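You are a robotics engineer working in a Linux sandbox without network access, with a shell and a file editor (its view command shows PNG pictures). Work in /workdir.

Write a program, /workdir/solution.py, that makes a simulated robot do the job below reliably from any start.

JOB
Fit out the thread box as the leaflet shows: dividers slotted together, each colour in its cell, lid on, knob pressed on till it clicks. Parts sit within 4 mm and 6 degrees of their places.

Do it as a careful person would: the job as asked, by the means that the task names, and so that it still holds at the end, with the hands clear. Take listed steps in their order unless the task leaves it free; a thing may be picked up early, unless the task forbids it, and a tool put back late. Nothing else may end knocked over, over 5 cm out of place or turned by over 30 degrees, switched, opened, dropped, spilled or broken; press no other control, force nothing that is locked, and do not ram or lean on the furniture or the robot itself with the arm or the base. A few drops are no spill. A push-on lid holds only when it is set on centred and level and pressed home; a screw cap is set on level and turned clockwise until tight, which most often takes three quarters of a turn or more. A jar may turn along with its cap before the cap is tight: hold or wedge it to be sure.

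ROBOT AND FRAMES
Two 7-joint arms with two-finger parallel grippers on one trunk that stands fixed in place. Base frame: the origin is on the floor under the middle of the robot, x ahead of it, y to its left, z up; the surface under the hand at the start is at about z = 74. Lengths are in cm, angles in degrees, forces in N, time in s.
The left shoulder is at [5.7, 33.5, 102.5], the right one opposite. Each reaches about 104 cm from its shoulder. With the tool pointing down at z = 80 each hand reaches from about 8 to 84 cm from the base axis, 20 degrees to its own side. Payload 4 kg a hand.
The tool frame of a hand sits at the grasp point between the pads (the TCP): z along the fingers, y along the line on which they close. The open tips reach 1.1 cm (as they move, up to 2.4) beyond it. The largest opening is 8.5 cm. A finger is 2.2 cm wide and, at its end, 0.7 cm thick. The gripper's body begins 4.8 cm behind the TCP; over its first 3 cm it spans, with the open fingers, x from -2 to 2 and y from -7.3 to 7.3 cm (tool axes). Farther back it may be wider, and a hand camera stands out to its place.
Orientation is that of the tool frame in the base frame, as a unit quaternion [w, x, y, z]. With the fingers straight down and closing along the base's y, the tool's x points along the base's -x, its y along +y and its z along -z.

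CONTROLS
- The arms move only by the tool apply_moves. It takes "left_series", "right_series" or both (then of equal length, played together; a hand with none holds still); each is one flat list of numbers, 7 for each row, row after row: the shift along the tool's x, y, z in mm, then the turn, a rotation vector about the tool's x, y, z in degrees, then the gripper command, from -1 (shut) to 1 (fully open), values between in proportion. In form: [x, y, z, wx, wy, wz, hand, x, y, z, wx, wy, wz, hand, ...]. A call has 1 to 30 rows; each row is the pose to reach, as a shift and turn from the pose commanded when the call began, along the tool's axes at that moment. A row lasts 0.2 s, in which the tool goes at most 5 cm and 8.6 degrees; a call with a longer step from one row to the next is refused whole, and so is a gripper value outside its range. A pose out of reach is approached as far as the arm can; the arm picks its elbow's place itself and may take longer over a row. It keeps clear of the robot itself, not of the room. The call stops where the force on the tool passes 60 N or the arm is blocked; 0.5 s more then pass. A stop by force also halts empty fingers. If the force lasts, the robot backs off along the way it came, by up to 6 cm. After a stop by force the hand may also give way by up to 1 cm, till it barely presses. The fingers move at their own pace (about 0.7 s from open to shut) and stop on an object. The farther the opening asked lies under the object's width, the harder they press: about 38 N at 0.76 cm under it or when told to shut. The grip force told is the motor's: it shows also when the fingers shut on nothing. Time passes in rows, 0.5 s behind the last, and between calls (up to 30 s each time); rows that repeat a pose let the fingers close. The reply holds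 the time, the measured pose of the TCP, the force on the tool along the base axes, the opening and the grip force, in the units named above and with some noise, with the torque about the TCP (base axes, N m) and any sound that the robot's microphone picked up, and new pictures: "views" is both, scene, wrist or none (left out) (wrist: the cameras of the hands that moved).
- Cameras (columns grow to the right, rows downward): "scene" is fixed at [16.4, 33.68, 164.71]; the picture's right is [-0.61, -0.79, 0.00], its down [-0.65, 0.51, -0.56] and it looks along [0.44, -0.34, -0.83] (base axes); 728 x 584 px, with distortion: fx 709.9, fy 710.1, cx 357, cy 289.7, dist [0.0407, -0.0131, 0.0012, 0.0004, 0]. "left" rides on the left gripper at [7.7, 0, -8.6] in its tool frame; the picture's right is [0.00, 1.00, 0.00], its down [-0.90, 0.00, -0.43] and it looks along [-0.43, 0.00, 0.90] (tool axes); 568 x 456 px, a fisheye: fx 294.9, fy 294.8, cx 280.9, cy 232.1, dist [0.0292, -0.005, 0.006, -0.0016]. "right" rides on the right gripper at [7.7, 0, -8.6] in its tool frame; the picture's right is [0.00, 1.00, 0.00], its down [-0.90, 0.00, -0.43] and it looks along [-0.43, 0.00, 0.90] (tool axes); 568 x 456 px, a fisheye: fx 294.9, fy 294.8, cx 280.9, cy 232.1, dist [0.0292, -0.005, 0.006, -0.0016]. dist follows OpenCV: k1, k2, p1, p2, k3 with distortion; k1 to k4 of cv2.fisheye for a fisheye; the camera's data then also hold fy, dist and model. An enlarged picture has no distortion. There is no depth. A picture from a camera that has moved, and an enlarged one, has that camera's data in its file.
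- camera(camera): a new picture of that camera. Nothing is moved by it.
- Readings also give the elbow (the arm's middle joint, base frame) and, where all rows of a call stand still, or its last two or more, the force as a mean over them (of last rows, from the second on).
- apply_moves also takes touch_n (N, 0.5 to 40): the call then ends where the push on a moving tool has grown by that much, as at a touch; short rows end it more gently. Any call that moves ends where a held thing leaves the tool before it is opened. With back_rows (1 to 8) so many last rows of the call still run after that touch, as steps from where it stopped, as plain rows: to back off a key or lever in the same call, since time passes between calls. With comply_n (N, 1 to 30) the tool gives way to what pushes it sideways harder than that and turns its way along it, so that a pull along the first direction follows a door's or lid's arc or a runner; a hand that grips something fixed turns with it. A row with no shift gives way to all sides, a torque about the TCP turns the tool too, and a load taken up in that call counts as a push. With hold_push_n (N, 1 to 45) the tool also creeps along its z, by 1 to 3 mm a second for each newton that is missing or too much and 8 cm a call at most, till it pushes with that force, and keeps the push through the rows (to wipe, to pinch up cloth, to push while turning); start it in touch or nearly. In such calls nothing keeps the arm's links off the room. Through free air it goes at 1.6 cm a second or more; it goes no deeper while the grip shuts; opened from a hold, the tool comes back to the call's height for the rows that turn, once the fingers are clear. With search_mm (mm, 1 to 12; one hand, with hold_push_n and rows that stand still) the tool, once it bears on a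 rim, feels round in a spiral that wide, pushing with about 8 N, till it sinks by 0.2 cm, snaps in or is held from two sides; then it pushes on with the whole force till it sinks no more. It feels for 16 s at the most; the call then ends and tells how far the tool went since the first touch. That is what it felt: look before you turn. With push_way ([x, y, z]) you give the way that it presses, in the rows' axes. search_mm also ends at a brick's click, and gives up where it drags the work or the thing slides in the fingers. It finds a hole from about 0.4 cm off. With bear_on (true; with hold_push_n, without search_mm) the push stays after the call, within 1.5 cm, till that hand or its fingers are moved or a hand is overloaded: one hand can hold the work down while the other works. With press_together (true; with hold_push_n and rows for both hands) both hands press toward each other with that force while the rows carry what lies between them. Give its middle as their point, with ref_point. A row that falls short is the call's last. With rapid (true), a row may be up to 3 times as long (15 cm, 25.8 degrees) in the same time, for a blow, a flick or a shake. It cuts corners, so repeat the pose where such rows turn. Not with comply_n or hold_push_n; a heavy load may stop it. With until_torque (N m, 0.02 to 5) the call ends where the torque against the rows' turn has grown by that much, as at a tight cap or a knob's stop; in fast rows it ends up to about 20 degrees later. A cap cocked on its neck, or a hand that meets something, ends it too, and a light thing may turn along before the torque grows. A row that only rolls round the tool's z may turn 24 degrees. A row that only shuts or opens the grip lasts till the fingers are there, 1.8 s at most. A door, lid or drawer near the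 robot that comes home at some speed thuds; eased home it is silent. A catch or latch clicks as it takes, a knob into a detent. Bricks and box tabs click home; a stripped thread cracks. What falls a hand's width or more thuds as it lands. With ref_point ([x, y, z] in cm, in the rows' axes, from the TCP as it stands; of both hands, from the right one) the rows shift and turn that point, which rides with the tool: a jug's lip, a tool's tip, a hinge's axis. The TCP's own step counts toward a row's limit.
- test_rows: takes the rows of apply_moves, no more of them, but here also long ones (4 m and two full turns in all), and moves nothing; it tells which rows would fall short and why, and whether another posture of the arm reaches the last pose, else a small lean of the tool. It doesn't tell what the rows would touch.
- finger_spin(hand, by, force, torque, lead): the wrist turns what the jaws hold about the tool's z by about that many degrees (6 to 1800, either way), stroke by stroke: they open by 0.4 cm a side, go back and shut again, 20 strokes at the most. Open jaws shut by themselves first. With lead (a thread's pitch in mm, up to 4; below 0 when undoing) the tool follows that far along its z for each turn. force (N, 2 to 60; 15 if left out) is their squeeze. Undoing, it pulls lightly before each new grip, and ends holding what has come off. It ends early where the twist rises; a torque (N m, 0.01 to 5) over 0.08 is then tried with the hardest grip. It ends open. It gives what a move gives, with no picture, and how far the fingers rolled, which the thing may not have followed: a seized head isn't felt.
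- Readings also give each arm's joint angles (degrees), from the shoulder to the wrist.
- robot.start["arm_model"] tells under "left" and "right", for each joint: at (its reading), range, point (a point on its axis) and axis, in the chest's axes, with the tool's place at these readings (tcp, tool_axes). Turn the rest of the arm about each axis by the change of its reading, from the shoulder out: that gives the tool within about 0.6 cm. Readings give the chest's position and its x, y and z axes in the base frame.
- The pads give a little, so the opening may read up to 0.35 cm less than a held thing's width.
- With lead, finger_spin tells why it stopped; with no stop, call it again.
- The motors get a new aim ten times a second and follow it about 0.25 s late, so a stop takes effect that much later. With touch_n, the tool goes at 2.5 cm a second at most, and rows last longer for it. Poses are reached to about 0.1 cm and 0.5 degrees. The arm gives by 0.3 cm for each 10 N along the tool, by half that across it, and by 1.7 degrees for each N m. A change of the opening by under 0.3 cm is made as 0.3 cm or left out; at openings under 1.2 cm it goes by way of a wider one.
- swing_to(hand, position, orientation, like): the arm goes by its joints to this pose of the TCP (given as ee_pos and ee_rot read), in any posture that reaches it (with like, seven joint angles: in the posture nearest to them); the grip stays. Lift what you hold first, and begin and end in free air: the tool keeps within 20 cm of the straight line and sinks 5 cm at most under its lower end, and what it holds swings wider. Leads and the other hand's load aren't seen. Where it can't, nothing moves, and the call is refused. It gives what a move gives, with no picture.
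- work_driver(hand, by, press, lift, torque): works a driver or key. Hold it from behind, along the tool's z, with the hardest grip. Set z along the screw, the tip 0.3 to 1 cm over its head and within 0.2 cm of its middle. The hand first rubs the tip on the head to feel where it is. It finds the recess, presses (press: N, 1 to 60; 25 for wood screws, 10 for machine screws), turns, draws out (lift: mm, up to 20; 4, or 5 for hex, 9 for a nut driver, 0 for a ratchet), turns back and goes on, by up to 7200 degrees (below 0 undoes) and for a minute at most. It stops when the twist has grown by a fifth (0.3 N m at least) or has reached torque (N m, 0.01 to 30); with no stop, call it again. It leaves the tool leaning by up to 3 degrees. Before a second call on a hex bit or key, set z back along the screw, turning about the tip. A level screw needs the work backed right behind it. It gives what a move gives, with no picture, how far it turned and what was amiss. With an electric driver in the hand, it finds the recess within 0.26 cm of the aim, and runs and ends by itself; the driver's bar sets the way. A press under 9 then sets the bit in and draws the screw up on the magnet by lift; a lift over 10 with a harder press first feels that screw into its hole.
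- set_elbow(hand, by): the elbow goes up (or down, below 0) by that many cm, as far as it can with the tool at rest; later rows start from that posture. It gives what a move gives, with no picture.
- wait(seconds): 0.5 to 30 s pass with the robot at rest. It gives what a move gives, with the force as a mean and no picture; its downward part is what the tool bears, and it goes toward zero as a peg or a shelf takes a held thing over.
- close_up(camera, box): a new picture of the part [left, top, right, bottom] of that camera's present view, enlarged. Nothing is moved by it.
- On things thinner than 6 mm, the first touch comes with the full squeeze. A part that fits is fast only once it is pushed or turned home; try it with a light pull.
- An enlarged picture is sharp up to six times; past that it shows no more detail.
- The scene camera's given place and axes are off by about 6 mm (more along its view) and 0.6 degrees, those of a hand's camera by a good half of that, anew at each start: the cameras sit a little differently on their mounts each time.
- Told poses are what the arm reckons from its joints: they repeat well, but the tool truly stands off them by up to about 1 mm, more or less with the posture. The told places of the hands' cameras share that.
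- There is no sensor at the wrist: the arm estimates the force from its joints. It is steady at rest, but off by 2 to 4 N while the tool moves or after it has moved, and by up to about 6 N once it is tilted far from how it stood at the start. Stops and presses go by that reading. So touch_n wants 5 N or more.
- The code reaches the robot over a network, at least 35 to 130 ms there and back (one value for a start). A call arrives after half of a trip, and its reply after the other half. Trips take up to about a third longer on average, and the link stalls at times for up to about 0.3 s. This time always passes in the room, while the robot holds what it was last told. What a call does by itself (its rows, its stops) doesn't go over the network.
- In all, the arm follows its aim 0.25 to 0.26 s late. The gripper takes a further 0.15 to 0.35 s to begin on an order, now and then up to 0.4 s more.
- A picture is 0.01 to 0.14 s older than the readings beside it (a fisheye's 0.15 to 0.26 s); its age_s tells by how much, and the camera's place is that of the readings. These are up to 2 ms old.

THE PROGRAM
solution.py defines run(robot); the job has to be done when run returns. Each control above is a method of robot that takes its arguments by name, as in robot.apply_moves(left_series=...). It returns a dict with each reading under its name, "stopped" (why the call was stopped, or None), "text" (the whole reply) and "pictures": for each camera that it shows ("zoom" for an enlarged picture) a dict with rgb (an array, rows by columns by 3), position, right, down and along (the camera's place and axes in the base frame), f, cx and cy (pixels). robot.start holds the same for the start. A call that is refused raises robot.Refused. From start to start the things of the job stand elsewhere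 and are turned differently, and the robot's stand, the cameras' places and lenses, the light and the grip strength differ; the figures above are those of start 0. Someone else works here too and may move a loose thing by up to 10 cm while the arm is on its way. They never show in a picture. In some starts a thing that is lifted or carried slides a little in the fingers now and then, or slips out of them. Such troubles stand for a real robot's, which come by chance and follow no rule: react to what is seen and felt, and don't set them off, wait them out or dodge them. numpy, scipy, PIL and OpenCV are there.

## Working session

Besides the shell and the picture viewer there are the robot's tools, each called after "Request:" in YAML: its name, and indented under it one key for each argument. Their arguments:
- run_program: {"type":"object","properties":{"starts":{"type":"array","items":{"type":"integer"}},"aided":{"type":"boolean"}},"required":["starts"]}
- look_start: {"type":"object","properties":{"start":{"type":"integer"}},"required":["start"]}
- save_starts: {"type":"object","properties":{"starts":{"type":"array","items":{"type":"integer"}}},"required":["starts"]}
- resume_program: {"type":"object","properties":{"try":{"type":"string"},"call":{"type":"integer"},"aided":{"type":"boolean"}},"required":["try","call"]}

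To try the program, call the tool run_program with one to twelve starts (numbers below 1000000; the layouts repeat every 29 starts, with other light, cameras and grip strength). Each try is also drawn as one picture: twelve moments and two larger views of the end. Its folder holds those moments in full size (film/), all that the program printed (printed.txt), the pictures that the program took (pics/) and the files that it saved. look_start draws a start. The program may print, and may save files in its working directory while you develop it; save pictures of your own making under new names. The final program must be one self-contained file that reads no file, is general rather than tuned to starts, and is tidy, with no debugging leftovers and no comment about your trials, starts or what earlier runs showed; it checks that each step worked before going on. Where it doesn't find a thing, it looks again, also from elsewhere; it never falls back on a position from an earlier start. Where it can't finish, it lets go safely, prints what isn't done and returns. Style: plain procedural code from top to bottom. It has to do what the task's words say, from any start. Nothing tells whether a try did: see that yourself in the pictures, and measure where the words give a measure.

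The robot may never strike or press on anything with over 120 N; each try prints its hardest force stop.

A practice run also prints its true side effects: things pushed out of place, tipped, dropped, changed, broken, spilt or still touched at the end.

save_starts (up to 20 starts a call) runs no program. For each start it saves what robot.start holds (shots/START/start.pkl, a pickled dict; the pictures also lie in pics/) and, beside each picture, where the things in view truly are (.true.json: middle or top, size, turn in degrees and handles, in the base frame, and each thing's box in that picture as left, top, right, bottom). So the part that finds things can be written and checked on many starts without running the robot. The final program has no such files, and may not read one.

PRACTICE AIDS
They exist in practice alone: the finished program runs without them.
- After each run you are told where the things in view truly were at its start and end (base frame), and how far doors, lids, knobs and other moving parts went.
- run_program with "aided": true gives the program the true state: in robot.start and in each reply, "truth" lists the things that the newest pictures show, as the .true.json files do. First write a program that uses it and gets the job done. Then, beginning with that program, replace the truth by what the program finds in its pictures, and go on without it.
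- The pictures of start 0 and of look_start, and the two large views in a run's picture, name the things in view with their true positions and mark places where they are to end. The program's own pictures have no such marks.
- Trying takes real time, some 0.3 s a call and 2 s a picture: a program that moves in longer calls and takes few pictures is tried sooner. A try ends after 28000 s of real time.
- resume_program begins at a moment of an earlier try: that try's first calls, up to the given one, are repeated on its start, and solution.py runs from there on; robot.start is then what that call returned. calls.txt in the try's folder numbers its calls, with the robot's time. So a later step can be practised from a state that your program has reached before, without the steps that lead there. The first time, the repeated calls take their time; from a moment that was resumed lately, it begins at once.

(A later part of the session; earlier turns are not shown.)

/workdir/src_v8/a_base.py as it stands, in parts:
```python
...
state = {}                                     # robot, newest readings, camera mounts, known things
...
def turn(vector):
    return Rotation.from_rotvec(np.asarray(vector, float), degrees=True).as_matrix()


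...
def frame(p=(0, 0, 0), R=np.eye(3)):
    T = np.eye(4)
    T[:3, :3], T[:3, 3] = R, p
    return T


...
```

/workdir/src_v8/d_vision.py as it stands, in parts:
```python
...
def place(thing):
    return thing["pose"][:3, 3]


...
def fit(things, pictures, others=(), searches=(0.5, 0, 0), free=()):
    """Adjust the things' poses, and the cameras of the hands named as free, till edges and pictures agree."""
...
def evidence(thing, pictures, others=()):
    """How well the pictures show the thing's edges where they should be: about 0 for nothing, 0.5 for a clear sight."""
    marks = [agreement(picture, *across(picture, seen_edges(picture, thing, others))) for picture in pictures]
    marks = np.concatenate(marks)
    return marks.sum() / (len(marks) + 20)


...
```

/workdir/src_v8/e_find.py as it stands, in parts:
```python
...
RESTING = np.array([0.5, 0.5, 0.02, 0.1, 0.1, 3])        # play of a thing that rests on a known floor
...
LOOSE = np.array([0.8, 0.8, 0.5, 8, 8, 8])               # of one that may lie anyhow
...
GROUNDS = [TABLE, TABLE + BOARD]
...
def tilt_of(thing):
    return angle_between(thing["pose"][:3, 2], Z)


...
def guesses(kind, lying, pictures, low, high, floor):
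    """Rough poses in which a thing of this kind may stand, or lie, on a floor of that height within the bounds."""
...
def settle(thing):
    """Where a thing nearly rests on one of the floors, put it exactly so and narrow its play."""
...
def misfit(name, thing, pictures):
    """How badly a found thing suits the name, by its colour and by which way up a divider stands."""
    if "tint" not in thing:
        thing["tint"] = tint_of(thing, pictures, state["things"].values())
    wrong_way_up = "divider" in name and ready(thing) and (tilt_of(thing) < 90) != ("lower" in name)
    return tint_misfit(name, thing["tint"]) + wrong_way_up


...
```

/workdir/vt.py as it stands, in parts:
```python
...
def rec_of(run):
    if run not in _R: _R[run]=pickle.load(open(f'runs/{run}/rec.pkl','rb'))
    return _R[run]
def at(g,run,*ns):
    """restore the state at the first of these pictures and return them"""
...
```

```bash
cd /workdir && cat src/h_job.py src/dev_log.py; cat w14.py; cat ed.py; cat sm.sh tv.sh
```

```text
# ---------------------------------------------------------------- the job

IN_HAND = np.array([0.4, 0.05, 0.4, 1, 8, 1])            # play of a held thing, along the tool's axes
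TOUCH = {"divider": 14, "reel": 8, "lid": 10, "knob": 7}     # force at which a thing counts as set down
MOST_SETBACKS = 14
THREADING = [(0.08, 4.9, 6), (0.08, 3.4, 6), (0.45, 3.4, 6), (0.45, 2.9, 0), (0.35, 2.5, 0)]   # along, up and tilt


def lower(hand, goal, touch):
    """Go down to the pose goal till something is touched; how far above it the hand has stopped."""
    move(hand, goal, step=0.45, touch_n=touch)
    expect_free(None)
    return tool(hand)[2, 3] - goal[2, 3]


def make_plan(name, aside=False):
    """How to carry the thing on, or just aside; None if neither hand can."""
    thing = state["things"][name]
    hand = near_hand(place(thing))
    for hand in (hand, OTHER[hand]):
        watch_box(OTHER[hand])
        plans = []
        for goals in next_places(name, hand, aside):
            plans.append(plan_carry(hand, thing, goals))
            if plans[-1]["cost"] < 6:
                break
        plan = min(plans, key=lambda plan: plan["cost"])
        if np.isfinite(plan["cost"]):
            return dict(plan, name=name, final=ready(thing) and not aside, by_edges=lies_flat(thing))
    return None


def draw_out(name):
    """Press the shut fingertips on a divider that no grip can take, and draw it into the open."""
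    thing = state["things"][name]
    hand, outline = near_hand(place(thing)), carry(thing["pose"], SHAPES["divider"]["edges"][::4, :3])
    watch_box(OTHER[hand])
    cost, options = pose_costs(hand, thing, 0), []
    for way in (4 * turn(Z * (heading(thing["pose"][:3, 0]) + quarter)) @ X for quarter in range(0, 360, 90)):
        room = np.array([distance_to(obstacles_to(thing), outline + share * way) for share in np.arange(1, 7) / 6])
        hindrance = 20 * max(-room.min() - 0.15, 0) - np.minimum(room[-1], 3).mean() + 0.05 * way[0]
        for along, yaw, pitch in grid((-5, 0, 5), range(0, 360, 30), (0, 20)):
            T = grip_at(carry(thing["pose"], along * X) + 0.8 * Z, aim(yaw, pitch), 0)
            options.append((hindrance + cost(T, 0) + cost(shifted(T, way), 0) + 0.1 * abs(along), T, way))
    total, T, way = min(options, key=lambda option: option[0])
    if np.isfinite(total):
        rise(hand)
        set_opening(hand, 0)
        travel(hand, T)
        lower(hand, shifted(T, -2 * Z), 6)
        send(hand, way_to(hand, shifted(tool(hand), way), 0.5), hold_push_n=7, push_way=(-T[2, :3]).tolist(), touch_n=18)
        rise(hand)


def plan_to_make_room(name):
    """How to carry aside a loose thing that is in the way of this one."""
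    things = state["things"]
    outline = carry(things[name]["pose"], SHAPES[kind_of(name)]["edges"][:, :3])
    loose = [other for other in not_done() if other in things and other not in (name, "lid") and not lies_flat(things[other])]
    for distance, other in sorted((distance_to(solids_of([things[other]]), outline).min(), other) for other in loose):
        plan = distance < 5 and make_plan(other, aside=True)
        if plan:
            return plan
    if name in DIVIDERS:
        draw_out(name)
    forget(name)
    raise Setback(f"no hand can get at the {name}")


def grip_pose(plan, above=0.0):
    T = plan["thing"]["pose"] @ plan["grip"]
    return shifted(T, above * (-T[:3, 2] if plan["by_edges"] else upward(plan["thing"])))


def close_in(plan):
    """Bring the open hand over the thing, looking at it twice on the way; at a divider on edge, from one side."""
    hand, name, thing = plan["hand"], plan["name"], plan["thing"]
    on_edge, normal = name in DIVIDERS and not plan["by_edges"], thing["pose"][:3, 1]
    side = on_edge * normal * np.sign(normal @ (state["shoulder"][hand] - place(thing) if stands(thing) else Z))
    aside = min((9 * side, -9 * side), key=lambda way: posture(hand, aloft(hand, shifted(grip_pose(plan), way)))[1] > 8)
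    travel(hand, shifted(grip_pose(plan), aside))
    found = refit(name, [photo(hand)])
    if found and on_edge:
        travel(hand, shifted(grip_pose(plan), aside / 2))
    elif found:
        found = lower(hand, grip_pose(plan, 2.4), 8) < 0.4
    if not (found and refit(name, [photo(hand)])):
        raise Setback(f"the {name} is no longer where it was")
    if on_edge:
        travel(hand, shifted(grip_pose(plan, 2.2), -2.2 * Z))


def take(name, aside=False):
    if name == "knob" or not stands(state["things"][name]):
        inspect(name)
    plan = make_plan(name, aside) or plan_to_make_room(name)
    hand, name, by_edges = plan["hand"], plan["name"], plan["by_edges"]
    rise(hand)
    set_opening(hand, plan["opening"])
    close_in(plan)
    sink = 0.3 * (by_edges or name == "lid")
    if lower(hand, grip_pose(plan, 2.2), 8) > 0.4 or lower(hand, grip_pose(plan, -sink), 8) > sink + 0.25:
        state["shunned"].append(grip_pose(plan))
        raise Setback(f"the fingers met something at the {name}")
    set_opening(hand, abs(plan["hold"][1, 1:3]) @ (0.4, 3.6) - 0.3 if by_edges else 0)      # card is held only lightly by its edges
    if not holds(hand, plan["width"]):
        set_opening(hand, plan["opening"])
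        raise Setback(f"the fingers missed the {name}")
    state["load"] = dict(plan, origin=plan["thing"]["pose"])
    rise(hand)


def both_views(hand, base):
    """Pictures by the working hand and by the watching one, whose camera is matched to the other's on the base."""
    target = (place(state["things"][base]) + tool(hand)[:3, 3]) / 2
    pictures = [photo(hand), photo(OTHER[hand], target)]
    expect_free(None)
    if not refit(base, pictures, free=[OTHER[hand]]):
        raise Setback(f"the {base} is no longer where it was")
    return pictures


def refit_hold(pictures):
    """See how the load sits between the fingers now."""
    load = state["load"]
    thing, T = load["thing"], tool(load["hand"])
    others = [other for other in state["things"].values() if other is not thing]
    trial = best_fit(dict(thing, play=IN_HAND, axes=T[:3, :3]), pictures, others, (0.7, 0.4, 0.2, 0, 0))
    if evidence(trial, pictures, others) > 0.6 * CLEAR[thing["kind"]]:
        thing["pose"], load["hold"] = trial["pose"], inverse(T) @ trial["pose"]


def end_pose(choose):
    """The tool pose that puts the load where it is to go: chosen anew, or turned as little as need be."""
    load = state["load"]
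    hand, thing = load["hand"], load["thing"]
    goals = places_of(load["name"]) if load["final"] else load["goals"]
    cost, goal = best_goal(pose_costs(hand, thing, load["width"]), load["hold"], goals, tool(hand)) if choose else (np.inf, None)
    if np.isinf(cost):
        least = min(np.linalg.norm(goal[:3, 3] - place(thing)) for goal in goals)
        goal = nearest_pose([goal for goal in goals if np.linalg.norm(goal[:3, 3] - place(thing)) < least + 1], thing["pose"])
    return goal @ inverse(load["hold"])


def hand_over():
    """Pass a divider that is held by its edges to the other hand, which takes it by its faces."""
    load = state["load"]
    holder, taker, thing = load["hand"], OTHER[load["hand"]], load["thing"]
    travel(taker, parking(taker))
    set_opening(taker, 3)
    travel(holder, end_pose(True))
    square_grips = [T for T, _, _, cost in face_grips(thing["pose"]) if cost == 0]
    hold = inverse(max(square_grips, key=lambda T: T[0, 0])) @ thing["pose"]      # with the camera ahead
    travel(taker, shifted(thing["pose"] @ inverse(hold) @ frame(-10 * Z), 6 * tool(holder)[:3, 2]))
    refit_hold([photo(holder), photo(taker)])
    grip = thing["pose"] @ inverse(hold)
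    expect_free(move(taker, grip @ frame(-4 * Z), step=2) or move(taker, grip, step=0.45, touch_n=8))
    set_opening(taker, 0)
    if not holds(taker, WIDTH["divider"]):
        set_opening(taker, 3)
        move(taker, grip @ frame(-10 * Z), step=2)
        raise Setback(f"the {taker} hand missed the {load['name']}")
    load.update(hand=taker, hold=hold, width=WIDTH["divider"], by_edges=False, goals=spare_places(thing, [180 * (tilt_of(thing) > 90)]))
    load.update(origin=load["goals"][0], final=any(posture(taker, goal @ inverse(hold))[1] < 5 for goal in places_of(load["name"])))
    set_opening(holder, 5.5)
    expect_free(move(holder, tool(holder) @ frame(-12 * Z), step=2))


def thread_in(hand, end):
    """Put a divider in one end first: that end finds its guide and the wall, and then the other end has room."""
    goal = end @ state["load"]["hold"]
    levels = [frame(goal[:3, 3], turn(Z * (heading(goal[:3, 0]) + half))) for half in (0, 180)]
    ways = [[level @ frame((along, 0, up), turn(Y * tilt)) @ inverse(level) @ end for along, up, tilt in THREADING] for level in levels]
    way = min(ways, key=lambda way: posture(hand, way[0])[1])
    if lower(hand, way[0], 8) > 0.4:
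        return False
    poses = [frame(a[:3, 3] + share * (b - a)[:3, 3], turn(share * turn_vector(b[:3, :3] @ a[:3, :3].T)) @ a[:3, :3])
             for a, b in zip(way, way[1:]) for share in np.arange(1, 7) / 6]
    if send(hand, poses, touch_n=TOUCH["divider"]):
        return False
    return lower(hand, shifted(way[-1], -(THREADING[-1][1] + 0.1) * Z), TOUCH["divider"]) < 2


def set_down(hand, end):
    """Lower the load till it stands; False if it is held up on the way."""
    load = state["load"]
    if load["final"] and load["name"] in DIVIDERS:
        return thread_in(hand, end)
    entry = shifted(end, Z * (ENTRY if load["final"] and load["name"] != "knob" else 1.5))
    return lower(hand, entry, 8) < 0.4 and lower(hand, shifted(end, -0.15 * Z), TOUCH[load["thing"]["kind"]]) < 0.5


def press_home(hand, name):
    """Press a divider down with the shut fingertips, and feel by their height that it is seated."""
    move(hand, shifted(tool(hand), 3.2 * Z), step=1)
    set_opening(hand, 0)
    top = place(state["things"]["box"])[2] + 5.6
    tips = carry(tool(hand), grid((-1.1, 1.1), [0], [tip_reach(0)]))
    seated = shifted(tool(hand), (top - tips[:, 2].min()) * Z)
    for depth in (0.4, 0.9):
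        if lower(hand, shifted(seated, -depth * Z), 38) < depth + 0.15:
            return
    raise Setback(f"the {name} does not go right down")


def put():
    """Set the load down, aiming by both cameras, and check where it has ended."""
    load = state["load"]
    hand, name, thing = load["hand"], load["name"], load["thing"]
    watch_box(OTHER[hand])
    state["heard"] = ""
    for attempt in range(5):
        travel(hand, end_pose(True))
        refit_hold(both_views(hand, base_name()) if load["final"] else [photo(hand), photo(OTHER[hand], place(thing))])
        end = end_pose(False)
        near = np.allclose(end[:3, :3], tool(hand)[:3, :3], atol=0.2) and np.allclose(end[:2, 3], tool(hand)[:2, 3], atol=2.5)
        if near and set_down(hand, end):
            break
        state["shunned"] += [end] * (attempt > 1)
    else:
        raise Setback(f"the {name} does not go down into its place")
    state["load"] = None
    set_opening(hand, gap(hand) + (3 if name == "lid" else 1.1))
    if load["final"] and name in DIVIDERS:
        press_home(hand, name)
    rise(hand)
    if not load["final"]:
        found = refit(name, [photo(hand), photo(OTHER[hand], place(thing))], LOOSE)
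    elif name == "lid":
        found = both_views(hand, "lid")
    else:
        found = confirm(name, both_views(hand, base_name()))
    if not found:
        raise Setback(f"the {name} is not where it was set down")


def check_contents():
    """Look into the full box from two sides before it is shut."""
    middle = place(state["things"]["box"]) + 6 * Z
    pictures = look_from([middle + (-7, 7, 22), middle + (-7, -5, 22)], middle)
    if not (pictures and refit("box", pictures)):
        raise Setback("the box is no longer where it was")
    recheck(THREAD, pictures)
    state["contents_checked"] = THREAD.keys() <= set(state["done"])


def press_knob():
    """Press on the knob with the shut fingers till it clicks."""
    top, options = carry(state["things"]["knob"]["pose"], 1.03 * Z), []
    for hand, yaw, pitch in itertools.product(SIDE, SPINS, range(-25, 26, 5)):
        R = aim(yaw, pitch)
        T = grip_at(top + R @ (0.9 * np.sign(pitch), 0, 0), R, 0)
        options.append((reach_cost(hand, T) + (pitch / 10) ** 2 + 0.2 * np.linalg.norm((T - tool(hand))[:3, 0]), hand, T))
    _, hand, T = min(options, key=lambda option: option[0])
    watch_box(OTHER[hand])
    rise(hand)
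    set_opening(hand, 0)
    travel(hand, T)
    lower(hand, shifted(T, -0.3 * Z), 6)
    for force in (27, 34):
        if "snap" not in state["heard"]:
            send(hand, [tool(hand)] * 10, hold_push_n=force, push_way=(-T[2, :3]).tolist())
    move(hand, shifted(tool(hand), 5 * Z), step=1)
    open_wide(hand)
    if not (confirm("knob", both_views(hand, "lid")) and in_place("knob") and "snap" in state["heard"]):
        raise Setback("the knob has not clicked on")


def next_step():
    """Do the next thing that the leaflet asks for."""
    name = not_done()[0]
    if state["load"] and state["load"]["by_edges"]:
        hand_over()
    elif state["load"]:
        put()
    elif not state["front_known"]:
        find_front()
    elif name != "knob" and lid_over_box() and not in_place("lid"):
        state["contents_checked"] = False
        take("lid", aside=True)
    elif name not in state["things"]:
        raise Setback(f"the {name} is not to be seen")
    elif in_place(name):
        if name == "knob":
            press_knob()
        state["done"].append(name)
    elif name == "lid" and not state["contents_checked"]:
        check_contents()
    else:
        take(name)


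def put_back():
    """Set a load that can't be placed down again where it came from."""
    if state["load"]:
        state["load"].update(final=False, goals=[state["load"]["origin"]])
        put()


def let_go():
    """Lower a load that is still held till it touches, and open the fingers."""
    if state["load"]:
        hand = state["load"]["hand"]
        move(hand, shifted(tool(hand), (TABLE - heights(state["load"]["thing"]).min()) * Z), step=0.45, touch_n=7)
        state["load"] = None
        set_opening(hand, gap(hand) + 1.1)


def work(look_anew=True):
    """Go through the leaflet's steps; after a setback, look at everything anew."""
    setbacks = 0
    for _ in range(150):
        if setbacks > MOST_SETBACKS or not not_done():
            return
        try:
            if look_anew:
                take_stock(VIEW_SHIFTS[setbacks % len(VIEW_SHIFTS)])
            look_anew = False
            next_step()
        except (Setback, state["robot"].Refused) as setback:
            print(f"Setback: {setback}.")
            setbacks, look_anew = setbacks + 1, True


def finish():
    for step in (put_back, let_go, park):
        with contextlib.suppress(Setback, state["robot"].Refused):
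            step()
    print("Not done: " + ", ".join(not_done()) + "." if not_done() else "The thread box is fitted out.")


def run(robot):
    start_state(robot)
    for hand in SIDE:
        swing(hand, parking(hand), posture(hand, parking(hand))[0])
    work()
    finish()

import sys as _sys, pickle as _pickle, time as _time, traceback as _tb
np.set_printoptions(precision=2,suppress=True,linewidth=250)
_log=open('trace.txt','w'); _call=call; _n=[0]; _truth={}; _rec=[]
def note(*a): print(*a,file=_log,flush=True)
def call(name,**kw):
    r=_call(name,**kw); _n[0]+=1
    if name in('camera','close_up'):
        if r.get('truth') is not None: _truth[kw['camera']]=(_n[0],r['truth'])
        return r
    hand=kw.get('hand') or ('left' if 'left_series' in kw else 'right' if 'right_series' in kw else state.get('_h','left')); state['_h']=hand
    T=tool(hand); f=_sys._getframe(1); st=[]
    while f and len(st)<6:
        if f.f_code.co_name not in('send','move','w','<module>','run','next_step','_run_code','_run_module_as_main'): st.append(f.f_code.co_name)
        f=f.f_back
    o={k:v for k,v in kw.items() if k not in('left_series','right_series','position','orientation','like','hand','push_way')}
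    note(f"#{_n[0]} t{r['time_s']:.0f} {'<'.join(st[:2])} {hand[0]} n{len(kw.get(hand+'_series',[]))//7} {o or ''} p{r[hand+'_ee_pos']} y{heading(np.cross(Z,T[:3,1])):.0f}p{np.degrees(np.arcsin(T[2,0])):.0f}r{np.degrees(np.arcsin(T[2,1])):.0f} F{r[hand+'_ft_force']} g{gap(hand)}/{r[hand+'_grasp_force']:.0f} q{[round(v) for v in r[hand+'_joint angles']]} e{r[hand+'_elbow'][1]:.0f}"+(f" d{10*(T[:3,3]-state['_goal'][:3,3]).round(2)}{turn_vector(T[:3,:3]@state['_goal'][:3,:3].T).round(1)}" if name=='apply_moves' else ''), r['stopped'] or '', ' '.join(l for l in r['text'].split('\n') if l and not l.startswith(('time_s','left','right','chest','stopped'))))
    return r
_send=send
_cfg=eval(open('/workdir/inject.txt').read()); _drop={}
def send(hand,poses,**o):
    state['_goal']=poses[-1]; L=state['load']
    if L and L['hand']==hand and L['name'] in _drop and not o:
        k=_drop[L['name']]; _drop[L['name']]-=len(poses)
        if k<len(poses):
            del _drop[L['name']]; poses=(poses+[poses[-1]]*4)[:min(k+4,30)]; S=inverse(tool(hand)); rows=[]
            for i,T in enumerate(poses):
                s=S@T; rows+=[*(10*s[:3,3]),*turn_vector(s[:3,:3]),(gap(hand)+.9)/4.25-1 if i>=k else state['opening'][hand]/4.25-1]
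            note('INJECT',L['name']); call('apply_moves',**{hand+'_series':[float(v) for v in rows]}); return _send(hand,[tool(hand)]*4)
    return _send(hand,poses,**o)
_nd=not_done
def not_done(): return _nd() if any(n in _cfg.get('only',ORDER) for n in _nd()) or _sys._getframe(1).f_code.co_name not in('work','finish') else []
MOST_SETBACKS=_cfg.get('setbacks',MOST_SETBACKS)
def _cmp(name,t):
    k=t['kind']; c=carry(t['pose'],(0,0,{'box':2.8,'lid':3.6}.get(k,0)))
    s=f"{name} {c} y{heading(t['pose'][:3,0]):.1f} t{tilt_of(t):.1f}"
    C=[(n,v) for n,tr in _truth.values() for v in tr if (name+' reel'==v['name'] if k=='reel' else k in v['name'] and not(k=='lid' and 'knob' in v['name']))]
    if C:
        C=[x for x in C if x[0]>=_n[0]-1] or C
        n,v=min(C,key=lambda x:np.linalg.norm(c-x[1]['centre'])+(1e-3*(_n[0]-x[0])))
        s+=f" | err{c-v['centre']} y{v['yaw']} t{v['tilt']}"+(' OLD' if n<_n[0]-1 else '')
    return s
_photo=photo
def photo(hand,target=None,span=15):
    p=_photo(hand,target,span); p['n']=_n[0]; key=hand if p['bend'] is not None else 'zoom'
    _rec.append(dict(n=_n[0],hand=hand,reply={k:v for k,v in state['reply'].items() if k not in('pictures','text')},data={k:v for k,v in state['reply']['pictures'][key].items() if k!='rgb'},
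       state=_pickle.dumps({k:v for k,v in state.items() if k not in('robot','reply','ground')})))
    return p
_refit=refit
def refit(name,pictures,play=None,free=()):
    t=state['things'][name]; b=t['pose']; ok=_refit(name,pictures,play,free)
    if len(pictures)<5 or not ok: note('   refit',[p['n'] for p in pictures][:3],'OK' if ok else 'FAILED',f"ev{evidence(t,pictures,state['things'].values()):.2f} moved{np.linalg.norm(t['pose'][:3,3]-b[:3,3]):.2f}",_cmp(name,t))
    return ok
_rh=refit_hold
def refit_hold(pictures):
    L=state['load']; b=L['hold']; pre=_cmp(L['name'],L['thing']); e0=evidence(L['thing'],pictures,state['things'].values()); r=_rh(pictures)
    note('   hold',[p['n'] for p in pictures],f"ev{e0:.2f}>{evidence(L['thing'],pictures,state['things'].values()):.2f} d{L['hold'][:3,3]-b[:3,3]}{turn_vector(L['hold'][:3,:3]@b[:3,:3].T)} before",pre.split('|')[-1],'after',_cmp(L['name'],L['thing']))
    return r
_cf=confirm
def confirm(name,pictures):
    ok=_cf(name,pictures); t=state['things'][name]
    note('   confirm',ok,in_place(name),f"ev{evidence(t,pictures,state['things'].values()):.2f}",_cmp(name,t)); return ok
_ts=take_stock
def take_stock(*a):
    _ts(*a); note('STOCK',[n for n in NAMES if n not in state['things']],'missing; wall',state['wall'])
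    for n,t in state['things'].items(): (_n[0]<60 or not stands(t)) and note('    ',_cmp(n,t),f"ev{t['evidence']:.2f}")
_mp=make_plan
def make_plan(name,aside=False):
    p=_mp(name,aside); note(f"PLAN {name} {p['hand']} cost {p['cost']:.1f} final {p['final']} from",_cmp(name,p['thing'])) if p else note('PLAN none',name); return p
_in=inspect
def inspect(name):
    n0=_n[0]
    try: _in(name)
    finally: t=state['things'].get(name); note(f'INSPECT {n0}',*([_cmp(name,t),f"ev{t['evidence']:.2f}"] if t else [name,'none']))
_lm=label_marks
def label_marks(*a):
    r=_lm(*a); note('   label',np.array(r)); return r
_S=Setback.__init__
def _si(self,*a): _S(self,*a); note('SETBACK',*a)
Setback.__init__=_si
_ns=next_step; _steps={}
def next_step():
    _steps[_n[0]]=_pickle.dumps({k:v for k,v in state.items() if k not in('robot','reply')}); note('STEP at',_n[0]); _ns()
_run=run
def run(robot):
    t0=_time.time(); rng=np.random.default_rng(int(abs(sum(robot.start['left_ee_pos']))*1000)+_cfg.get('seed',0))
    _drop.update({n:int(rng.integers(*_cfg['rows'])) for n in _cfg.get('drop',[]) if rng.random()<_cfg.get('p',1)})
    try:
        if robot.start['time_s']>1:
            robot.start.setdefault('arm_model',_pickle.load(open('/workdir/shots/3/start.pkl','rb'))['arm_model']); n,s=_pickle.load(open('/workdir/resume.pkl','rb')); _n[0]=n; state.update(_pickle.loads(s),robot=robot,reply=robot.start); exec(_cfg.get('pre','')); work(False); finish()
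        else: _run(robot)
    except Exception: note(_tb.format_exc()); print(_tb.format_exc()[-600:])
    note('END',round(_time.time()-t0),'s',round(_time.process_time()),'cpu'); _pickle.dump(dict(rec=_rec,steps=_steps,ground=state.get('ground')),open('rec.pkl','wb'))
from vt import *
g=load(*ALL); globals().update(g); np.set_printoptions(precision=2,suppress=True,linewidth=200)
class Rb: start=pickle.load(open('shots/27/start.pkl','rb'))
def restore(run,n):
    R=rec_of(run); r=[r for r in R['rec'] if r['n']>=n][0]; state.update(pickle.loads(r['state']),reply=r['reply'],ground=R['ground'],robot=Rb)
if __name__=='__main__':
    restore('023_start172',696); t=state['things']['knob']; print(t['pose'],state['wall'])
    for n,u in state['things'].items(): print(n,place(u),round(tilt_of(u)),end='; ')
    print()
    i,j=np.rint(place(t)[:2]-AREA[0]).astype(int); print((state['ground'][i-20:i+8,j-14:j+25]>TABLE).astype(int))
    hand='right'; width,grips=grips_of(t); cost=pose_costs(hand,t,width)
    G=[(e+cost(T,o),T,p,o,reach_cost(hand,T)) for T,p,o,e in grips]; print(len(G),sum(np.isfinite(x[0]) for x in G),sum(np.isfinite(x[4]) for x in G))
    for c,T,p,o,r in sorted(G,key=lambda x:x[0])[:10]: print(round(c,1),T[:3,3],heading(T[:3,0]),np.degrees(np.arcsin(T[2,0])),r)
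    for goals in next_places('knob',hand,False):
        print(len(goals),{tuple(q[:3,3].round(1)) for q in goals}); print(plan_carry(hand,t,goals)['cost'])
def step(run,n):
    R=rec_of(run); k=max(k for k in R['steps'] if k<=n); r=[r for r in R['rec'] if r['n']<=k][-1]; state.update(pickle.loads(R['steps'][k]),reply=dict(r['reply']),robot=Rb)
    for h in SIDE:
        x,y,z,w=Rotation.from_matrix(parking(h)[:3,:3]).as_quat(); state['reply'].update({h+'_ee_pos':parking(h)[:3,3],h+'_ee_rot':(w,x,y,z)})
def sub(f,a,b,n=1):
    s=open(f'/workdir/src/{f}.py').read(); assert s.count(a)>=1,(f,a)
    assert n!=1 or s.count(a)==1,(f,a,s.count(a)); open(f'/workdir/src/{f}.py','w').write(s.replace(a,b))
def cut(f,a,b,new):
    s=open(f'/workdir/src/{f}.py').read(); i=s.index(a); j=s.index(b,i) if b else len(s); open(f'/workdir/src/{f}.py','w').write(s[:i]+new+s[j:])
#!/bin/bash
for r in runs/$1_start*; do echo == $r; grep -E '^(INJECT|INSPECT|PLAN|SETBACK|Traceback|[A-Za-z]*Error|END|     [a-z].* err)' $r/trace.txt | sed -n '/INJECT\|slipped\|Error\|END/,$p' | grep -v '^PLAN.*final True.* t\(0.0\|180.0\) ' | awk '/^INJECT/{i=1;print;next} /slipped/&&i{i=0;next} {print}' | sed -E 's/ divider//g; s/; wall.*//; s/ from [a-z ]*/ /; s/ +/ /g' | grep -v "^ [a-z]* .* t90.0 .*t90 ev0.[23]" | cut -c1-150 | awk '!s[substr($0,1,24)]++ || /INJECT|SETB|PLAN/' | head -${2:-20}; done
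#!/bin/bash
./tr.sh $1 | grep -v 'travel<survey\|travel<park\|travel<look_from\|steer\|travel<watch\|open_wide\|rise<travel' | sed -E 's/ q\[[^]]*\] e-?[0-9]*//; s/ d\[[^]]*\]\[[^]]*\]//; s/ divider//g; s/ +/ /g' | cut -c1-190
```

```bash
cd /workdir && cat vt.py; grep -n -E 'SETBACK|STOCK|INJECT|divider.* t(13|167|9|1[0-9])\b' runs/038_start311/trace.txt | cut -c1-220 | head -50
```

```text
# offline helpers for vision tests
import sys,pickle,glob,time,cv2,numpy as np
def load(*names):
    g={}
    for n in names: exec(compile(open(f'src/{n}.py').read(),f'src/{n}.py','exec'),g)
    return g
def pics_of(g,L):
    P=[]
    for l in L:
        h=l['hand']; x,y,z,w=g['Rotation'].from_matrix(l['tool'][:3,:3]).as_quat()
        g['state']['reply']={h+'_ee_rot':(w,x,y,z),h+'_ee_pos':l['tool'][:3,3],h+'_finger_gap':l['gap']}; o=g['OTHER'][h]; g['state']['reply'].update({o+'_ee_rot':(0,1,0,0),o+'_ee_pos':(34,31*g['SIDE'][o],106),o+'_finger_gap':8.5})
        P.append(g['picture_from'](l['pic'],h))
    return P
def survey_log(s):
    return pickle.load(open(sorted(glob.glob(f'runs/*_start{s}/log.pkl'))[-1],'rb'))
def truth_of(L):
    T={}
    for l in L:
        for t in l['truth'] or []: T[t['name']+(str(round(t['centre'][0])) if 'div' in t['name'] else '')]=t
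    return T
def overlay(g,p,things,others=(),sc=2,gam=.7):
    im=(255*(p['rgb'][:,:,::-1]/255)**gam).astype(np.uint8); im=cv2.resize(im,None,fx=sc,fy=sc,interpolation=cv2.INTER_CUBIC)
    for t in things:
        E=g['seen_edges'](p,t,[*things,*others])
        for u in g['project'](p,E[:,:3]): cv2.circle(im,tuple(np.round(((u+.5)*sc-.5)*16).astype(int).tolist()),10,(0,0,255),-1,cv2.LINE_AA,4)
    return im
def crop(g,p,things,c,half=4.5,size=260,others=(),draw=True):
    u=g['project'](p,np.array([c],float))[0]; r=half*p['focal'][0]/np.linalg.norm(g['eye_of'](p)-c); s=size/2/r
    M=np.array([[s,0,size/2-s*u[0]],[0,s,size/2-s*u[1]]])
    im=cv2.warpAffine((255*(p['rgb'][:,:,::-1]/255)**.7).astype(np.uint8),M,(size,size),flags=cv2.INTER_CUBIC)
    for t in things if draw else []:
        E=g['seen_edges'](p,t,[*things,*others])
        for v in g['project'](p,E[:,:3]): cv2.circle(im,tuple(np.round((M@[*v,1])*16).astype(int).tolist()),10,(0,0,255),-1,cv2.LINE_AA,4)
    return im
ALL=('a_base','b_motion','c_shapes','d_vision','e_find','f_plan','g_look','h_job')
_R={}
def rec_of(run):
    if run not in _R: _R[run]=pickle.load(open(f'runs/{run}/rec.pkl','rb'))
    return _R[run]
def at(g,run,*ns):
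    """restore the state at the first of these pictures and return them"""
    R=rec_of(run); P=[]; files=sorted(glob.glob(f'runs/{run}/pics/*.png'),key=lambda f:int(f.split('/')[-1].split('_')[0]))[-len(R['rec']):]
    for n in ns[::-1]:
        i,r=next((i,r) for i,r in enumerate(R['rec']) if r['n']==n)
        g['state'].update(pickle.loads(r['state']),reply=r['reply'],ground=R['ground'])
        assert r['hand'] in files[i] or 'zoom' in files[i],(files[i],r['hand'])
        p=g['picture_from'](dict(r['data'],rgb=cv2.imread(files[i])[:,:,::-1].copy()),r['hand']); p['truth']=r['reply'].get('truth'); p['n']=n; P.insert(0,p)
    return P
def true_thing(g,P,name,near):
    k=g['kind_of'](name); off={'box':2.8,'lid':3.6}.get(k,0)
    C=[v for p in P for v in p['truth'] or [] if (name+' reel'==v['name'] if k=='reel' else k in v['name'] and not(k=='lid' and 'knob' in v['name']))]
    v=min(C,key=lambda v:np.linalg.norm(near-v['centre']))
    return dict(kind=k,pose=g['frame'](np.array(v['centre'])-[0,0,off],g['turn']((0,0,v['yaw']))@g['turn']((v['tilt'],0,0))))
17:STOCK [] missing; wall -64.5
56:SETBACK the first lower divider slipped out of the fingers
82:STOCK [] missing; wall -64.5
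93:INSPECT 88 first lower divider [74.77 23.14 76.3 ] y89.9 t9.4 | err[-0.13 -0.06 -0.1 ] y-90.0 t0 ev0.37
94:PLAN first lower divider left cost 2.0 final True from first lower divider [74.77 23.14 76.3 ] y89.9 t9.4 | err[-0.13 -0.06 -0.1 ] y-90.0 t0
124:PLAN second lower divider left cost 2.3 final True from second lower divider [78.85 23.13 76.4 ] y90.1 t0.0 | err[ 0.85 -0.07 -0.  ] y-90.0 t13
128:   refit [128] OK ev0.18 moved0.39 second lower divider [78.58 22.86 76.4 ] y91.0 t0.0 | err[ 0.58 -0.34 -0.  ] y-90.0 t13
130:   refit [130] OK ev0.22 moved1.89 second lower divider [77.73 24.54 76.4 ] y92.2 t0.0 | err[-0.27  1.34 -0.  ] y-90.0 t13
154:PLAN first upper divider left cost 3.3 final True from first upper divider [82.64 23.15 76.4 ] y-90.0 t180.0 | err[ 1.44 -0.15 -0.  ] y-89.0 t167
158:   refit [153] FAILED ev0.11 moved0.00 first upper divider [82.64 23.15 76.4 ] y-90.0 t180.0 | err[ 1.44 -0.15 -0.  ] y-89.0 t167
159:SETBACK the first upper divider is no longer where it was
177:   refit [158, 160, 162] FAILED ev0.12 moved0.00 first upper divider [82.64 23.15 76.4 ] y-90.0 t180.0 | err[ 1.44 -0.15 -0.  ] y-89.0 t167
185:STOCK ['first upper divider'] missing; wall -64.5
189:SETBACK the first upper divider is not to be seen
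214:STOCK ['first upper divider'] missing; wall -64.5
218:SETBACK the first upper divider is not to be seen
243:STOCK [] missing; wall -64.5
247:PLAN first upper divider left cost 3.2 final True from first upper divider [81.   23.32 76.39] y-89.4 t180.0 | err[-0.2   0.02 -0.01] y-89.0 t167
251:   refit [280] OK ev0.22 moved0.47 first upper divider [80.76 22.91 76.4 ] y-88.8 t180.0 | err[-0.44 -0.39 -0.  ] y-89.0 t167
253:   refit [282] OK ev0.28 moved1.51 first upper divider [80.43 21.44 76.4 ] y-89.0 t180.0 | err[-0.77 -1.86 -0.  ] y-89.0 t167
290:INJECT second upper divider
293:SETBACK the second upper divider slipped out of the fingers
318:STOCK [] missing; wall -64.5
385:INJECT red
388:SETBACK the red slipped out of the fingers
414:STOCK [] missing; wall -64.5
529:INJECT yellow
532:SETBACK the yellow slipped out of the fingers
560:STOCK [] missing; wall -64.5
567:SETBACK the yellow is no longer where it was
596:STOCK [] missing; wall -64.5
635:INJECT green
638:SETBACK the green slipped out of the fingers
666:STOCK [] missing; wall -64.5
740:INJECT blue
743:SETBACK the blue slipped out of the fingers
773:STOCK [] missing; wall -64.5
```

```bash
cd /workdir && grep -n -E 'SETBACK|STOCK|INJECT|divider.* t(13|167|9|1[0-9])\b' runs/038_start306/trace.txt | cut -c1-220 | head -60
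```

```text
17:STOCK [] missing; wall -54.5
53:INJECT first lower divider
56:SETBACK the first lower divider slipped out of the fingers
82:STOCK [] missing; wall -54.5
163:SETBACK the first upper divider slipped out of the fingers
189:STOCK ['first upper divider'] missing; wall -54.5
192:SETBACK the first upper divider is not to be seen
217:STOCK ['first upper divider'] missing; wall -54.5
220:SETBACK the first upper divider is not to be seen
245:STOCK [] missing; wall -54.5
247:     first upper divider [72.11 32.97 76.42] y-90.0 t169.1 | err[-0.09 -0.03  0.02] y-90.0 t167 ev0.35
255:SETBACK the first upper divider is no longer where it was
281:STOCK [] missing; wall -54.5
284:PLAN first upper divider left cost 1.0 final True from first upper divider [72.17 32.91 76.4 ] y-88.8 t180.0 | err[-0.03 -0.09 -0.  ] y-90.0 t167
287:   refit [335] OK ev0.25 moved0.49 first upper divider [71.69 32.97 76.4 ] y-90.1 t180.0 | err[-0.51 -0.03 -0.  ] y-90.0 t167
289:   refit [337] OK ev0.22 moved1.30 first upper divider [71.98 31.71 76.4 ] y-90.3 t180.0 | err[-0.22 -1.29 -0.  ] y-90.0 t167
294:INJECT first upper divider
297:SETBACK the first upper divider slipped out of the fingers
323:STOCK [] missing; wall -54.5
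366:INJECT second upper divider
369:SETBACK the second upper divider slipped out of the fingers
396:STOCK [] missing; wall -54.5
538:INJECT blue
541:SETBACK the blue slipped out of the fingers
571:STOCK [] missing; wall -54.5
713:INJECT black
716:SETBACK the black slipped out of the fingers
750:STOCK [] missing; wall -54.5
812:INJECT lid
815:SETBACK the lid slipped out of the fingers
842:STOCK [] missing; wall -54.5
```

```bash
cd /workdir && cat > w21.py <<'E'
from w14 import *
import sys
def ns(run,a,b): return [r['n'] for r in rec_of(run)['rec'] if a<=r['n']<=b]
for run,a,b,name,c in [('038_start311',158,181,'first upper divider',(81.2,23.3,76.4)),('038_start311',185,194,'first upper divider',(81.2,23.3,76.4)),('038_start311',198,221,'first upper divider',(81.2,23.3,76.4)),('038_start311',226,235,'first upper divider',(81.2,23.3,76.4))]:
    N=ns(run,a,b); P=at(g,run,*N); state['things'].pop(name,None); known=list(state['things'].values())
    print(run,N)
    for lean in (-13,0,13):
        t=dict(kind='divider',pose=frame(c,turn(Z*-89)@turn(Y*180)@turn(X*lean)),play=RESTING); e0=evidence(t,P,known); fit([t],P,known,(0.3,0,0))
        print('  lean',lean,round(e0,2),round(evidence(t,P,known),2),place(t),[round(evidence(t,[p],known),2) for p in P], misfit(name,t,P))
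    lo,hi=np.array(c[:2])-14,np.array(c[:2])+14
    for lying in (False,True):
        G=[q for f in GROUNDS for q in guesses('divider',lying,P,lo,np.minimum(hi,(86,62)),f) if np.linalg.norm(q[:3,3]-c)<2]
        for q in G:
            t=dict(kind='divider',pose=q,play=LOOSE if lying else RESTING); fit([t],P,known,(1,.5,.3,0,0) if lying else (.6,.3,0)); settle(t); fit([t],P,known,(0,))
            print('    ',lying,q[:3,3],round(tilt_of(dict(pose=q))),'->',place(t),round(tilt_of(t)),round(evidence(t,P,known),2))
E
export OMP_NUM_THREADS=1; python3 w21.py
```

```text
038_start311 [158, 160, 162, 164, 166, 168, 171, 173, 175, 177, 179, 181]
  lean -13 0.3 0.38 [81.29 23.31 76.4 ] [np.float64(0.39), np.float64(0.0), np.float64(0.35), np.float64(0.0), np.float64(0.0), np.float64(0.38), np.float64(0.0), np.float64(0.0), np.float64(0.28), np.float64(0.0), np.float64(0.0), np.float64(0.0)] 44.30646115410257
  lean 0 0.26 0.26 [81.12 23.29 76.4 ] [np.float64(0.23), np.float64(0.0), np.float64(0.21), np.float64(0.24), np.float64(0.0), np.float64(0.27), np.float64(0.0), np.float64(0.0), np.float64(0.25), np.float64(0.0), np.float64(0.0), np.float64(0.0)] 0.5302586360647842
  lean 13 0.08 0.15 [81.44 23.32 76.4 ] [np.float64(0.16), np.float64(0.0), np.float64(0.08), np.float64(0.08), np.float64(0.0), np.float64(0.27), np.float64(0.0), np.float64(0.0), np.float64(0.06), np.float64(0.0), np.float64(0.0), np.float64(0.0)] 0.4967217230244836
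     False [81.3  23.25 75.8 ] 0 -> [81.34 23.32 75.8 ] 0 0.31
     False [81.3  23.25 75.8 ] 180 -> [81.32 23.33 75.79] 180 0.3
     False [81.   23.25 76.4 ] 0 -> [81.09 23.28 76.4 ] 0 0.26
     False [81.   23.25 76.4 ] 180 -> [81.05 23.28 76.4 ] 180 0.25
     True [81.86 23.26 75.89] 18 -> [81.32 23.32 76.37] 13 0.35
     True [80.74 23.24 75.89] 18 -> [80.87 23.25 76.58] 6 0.29
     True [81.86 23.26 75.89] 162 -> [81.29 23.31 76.41] 167 0.38
     True [80.74 23.24 75.89] 162 -> [81.12 23.29 76.4 ] 180 0.27
     True [81.56 23.28 76.49] 18 -> [81.55 23.35 75.99] 14 0.33
     True [80.44 23.22 76.49] 18 -> [80.09 23.24 78.  ] 10 0.18
     True [81.56 23.28 76.49] 162 -> [81.34 23.3  76.32] 167 0.39
     True [80.44 23.22 76.49] 162 -> [80.1  23.2  77.98] 169 0.18
038_start311 [185, 187, 189, 192, 194]
  lean -13 0.3 0.31 [81.19 23.27 76.4 ] [np.float64(0.29), np.float64(0.3), np.float64(0.25), np.float64(0.3), np.float64(0.0)] 44.30646115410257
  lean 0 0.13 0.25 [80.81 23.16 76.4 ] [np.float64(0.25), np.float64(0.0), np.float64(0.0), np.float64(0.0), np.float64(0.0)] 0.7341217981551849
  lean 13 0.18 0.17 [81.38 23.26 76.4 ] [np.float64(0.18), np.float64(0.1), np.float64(0.14), np.float64(0.17), np.float64(0.17)] 0.476231781269317
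     False [80.7 23.1 75.8] 0 -> [81.27 23.31 75.8 ] 0 0.28
     False [80.7 23.1 75.8] 180 -> [81.25 23.28 75.8 ] 180 0.28
     False [82.05 23.25 75.8 ] 0 -> [81.27 23.31 75.8 ] 0 0.28
     False [82.05 23.25 75.8 ] 180 -> [81.24 23.28 75.8 ] 180 0.28
     False [80.7 23.1 76.4] 0 -> [80.96 23.28 76.4 ] 0 0.23
     False [80.7 23.1 76.4] 180 -> [80.96 23.24 76.4 ] 180 0.24
     False [81.9  22.95 76.4 ] 0 -> [80.97 23.29 76.4 ] 0 0.23
     False [81.9  22.95 76.4 ] 180 -> [80.96 23.24 76.4 ] 180 0.24
     True [81.26 23.1  75.89] 18 -> [81.47 23.29 74.88] 19 0.28
     True [80.14 23.1  75.89] 18 -> [80.13 23.29 76.  ] 45 0.17
     True [81.26 23.1  75.89] 162 -> [81.4  23.27 75.8 ] 162 0.32
     True [80.14 23.1  75.89] 162 -> [80.31 23.3  75.78] 126 0.19
     True [82.61 23.25 75.89] 18 -> [81.46 22.88 77.85] 19 0.17
     True [81.49 23.25 75.89] 18 -> [81.61 23.35 74.6 ] 17 0.22
     True [82.61 23.25 75.89] 162 -> [81.4  23.22 76.29] 164 0.26
     True [81.49 23.25 75.89] 162 -> [81.47 23.28 76.29] 164 0.25
     True [79.46 22.5  75.89] 18 -> [78.38 22.37 79.73] 11 0.18
     True [79.46 22.5  75.89] 162 -> [78.4  22.05 79.82] 170 0.2
     True [81.26 23.1  76.49] 18 -> [81.4  23.28 75.76] 18 0.31
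     True [80.14 23.1  76.49] 18 -> [80.81 23.32 74.96] 42 0.13
     True [81.26 23.1  76.49] 162 -> [81.4  23.27 75.8 ] 162 0.32
     True [80.14 23.1  76.49] 162 -> [80.31 23.32 75.74] 125 0.19
     True [82.46 22.95 76.49] 18 -> [81.26 22.85 78.14] 18 0.23
     True [81.34 22.95 76.49] 18 -> [81.51 23.27 76.19] 15 0.23
     True [82.46 22.95 76.49] 162 -> [81.37 23.31 76.2 ] 162 0.29
     True [81.34 22.95 76.49] 162 -> [81.57 23.3  74.62] 162 0.25
     True [79.31 23.25 76.49] 18 -> [78.39 22.77 79.89] 10 0.19
     True [79.31 23.25 76.49] 162 -> [78.3  23.63 78.96] 169 0.22
038_start311 [198, 200, 202, 204, 206, 208, 211, 213, 215, 217, 219, 221]
  lean -13 0.34 0.39 [81.28 23.3  76.4 ] [np.float64(0.35), np.float64(0.0), np.float64(0.36), np.float64(0.0), np.float64(0.0), np.float64(0.42), np.float64(0.0), np.float64(0.0), np.float64(0.3), np.float64(0.0), np.float64(0.0), np.float64(0.0)] 44.30646115410257
  lean 0 0.26 0.29 [81.05 23.29 76.39] [np.float64(0.32), np.float64(0.0), np.float64(0.19), np.float64(0.24), np.float64(0.01), np.float64(0.26), np.float64(0.0), np.float64(0.0), np.float64(0.29), np.float64(0.0), np.float64(0.0), np.float64(0.0)] 0.5417328964430148
  lean 13 0.11 0.18 [81.41 23.32 76.4 ] [np.float64(0.25), np.float64(0.0), np.float64(0.08), np.float64(0.1), np.float64(0.01), np.float64(0.31), np.float64(0.0), np.float64(0.0), np.float64(0.07), np.float64(0.0), np.float64(0.0), np.float64(0.0)] 0.5442385771502101
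     False [81.3 23.4 75.8] 0 -> [81.32 23.3  75.8 ] 0 0.31
     False [81.3 23.4 75.8] 180 -> [81.28 23.3  75.8 ] 180 0.31
     False [81.  23.4 76.4] 0 -> [81.07 23.29 76.4 ] 0 0.28
     False [81.  23.4 76.4] 180 -> [81.05 23.29 76.4 ] 180 0.29
     False [82.95 23.4  76.4 ] 0 -> [82.63 23.38 76.4 ] 0 0.15
     False [82.95 23.4  76.4 ] 180 -> [82.61 23.38 76.4 ] 180 0.16
     True [81.86 23.4  75.89] 18 -> [81.44 23.3  76.17] 13 0.33
     True [80.74 23.4  75.89] 18 -> [81.21 23.29 76.39] 0 0.25
     True [81.86 23.4  75.89] 162 -> [81.32 23.3  76.33] 167 0.39
     True [80.74 23.4  75.89] 162 -> [81.27 23.3  75.8 ] 180 0.31
     True [82.69 22.35 75.89] 18 -> [84.13 23.22 72.73] 26 0.23
     True [82.69 22.35 75.89] 162 -> [83.9  23.28 72.84] 146 0.27
     True [81.56 23.4  76.49] 18 -> [81.33 23.3  76.33] 13 0.35
     True [80.44 23.4  76.49] 18 -> [81.15 23.29 76.4 ] 0 0.27
     True [81.56 23.4  76.49] 162 -> [81.31 23.3  76.34] 167 0.39
     True [80.44 23.4  76.49] 162 -> [81.1 23.3 76.4] 180 0.27
     True [82.4  23.44 76.49] 18 -> [82.49 23.33 75.59] 28 0.16
     True [82.4  23.44 76.49] 162 -> [83.46 23.35 73.48] 144 0.26
038_start311 [226, 228, 230, 233, 235]
  lean -13 0.27 0.28 [81.21 23.26 76.41] [np.float64(0.25), np.float64(0.0), np.float64(0.27), np.float64(0.26), np.float64(0.0)] 44.30646115410257
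  lean 0 0.21 0.3 [80.9  23.27 76.4 ] [np.float64(0.27), np.float64(0.0), np.float64(0.0), np.float64(0.0), np.float64(0.3)] 0.7772152067892414
  lean 13 0.19 0.2 [81.32 23.26 76.4 ] [np.float64(0.21), np.float64(0.16), np.float64(0.17), np.float64(0.14), np.float64(0.21)] 0.5162148742793364
     False [80.7 23.4 75.8] 0 -> [81.4  23.32 75.8 ] 0 0.24
     False [80.7 23.4 75.8] 180 -> [81.37 23.33 75.8 ] 180 0.26
     False [81.9 24.6 75.8] 0 -> [81.48 24.36 75.8 ] 0 0.16
     False [81.9 24.6 75.8] 180 -> [81.45 24.45 75.8 ] 180 0.15
     False [80.7 23.4 76.4] 0 -> [80.95 23.24 76.4 ] 0 0.27
     False [80.7 23.4 76.4] 180 -> [80.89 23.23 76.4 ] 180 0.29
     False [81.9  25.05 76.4 ] 0 -> [81.88 25.31 76.4 ] 0 0.15
     False [81.9  25.05 76.4 ] 180 -> [81.27 24.94 76.4 ] 180 0.16
     True [81.26 23.4  75.89] 18 -> [81.39 23.28 76.02] 18 0.27
     True [80.14 23.4  75.89] 18 -> [81.18 23.34 75.33] 16 0.16
     True [81.26 23.4  75.89] 162 -> [81.18 23.25 76.49] 157 0.31
     True [80.14 23.4  75.89] 162 -> [81.32 23.4  75.16] 163 0.18
     True [82.46 24.63 75.89] 18 -> [81.58 24.71 76.2 ] 16 0.18
     True [81.34 24.57 75.89] 18 -> [81.44 24.54 76.42] 17 0.2
     True [82.46 24.63 75.89] 162 -> [82.01 24.7  75.41] 168 0.26
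     True [81.34 24.57 75.89] 162 -> [81.44 24.16 76.43] 163 0.21
     True [81.26 23.4  76.49] 18 -> [81.38 23.34 76.21] 18 0.28
     True [80.14 23.4  76.49] 18 -> [79.66 23.13 76.92] 26 0.25
     True [81.26 23.4  76.49] 162 -> [81.22 23.26 76.37] 158 0.28
     True [80.14 23.4  76.49] 162 -> [81.26 23.31 76.58] 169 0.22
     True [81.34 25.05 76.49] 18 -> [81.44 24.59 76.42] 17 0.19
     True [81.34 25.05 76.49] 162 -> [81.42 25.03 76.37] 163 0.2
     True [79.31 23.85 76.49] 18 -> [78.12 23.66 79.86] 18 0.13
     True [79.31 23.85 76.49] 162 -> [78.15 23.05 77.73] 172 0.21
```

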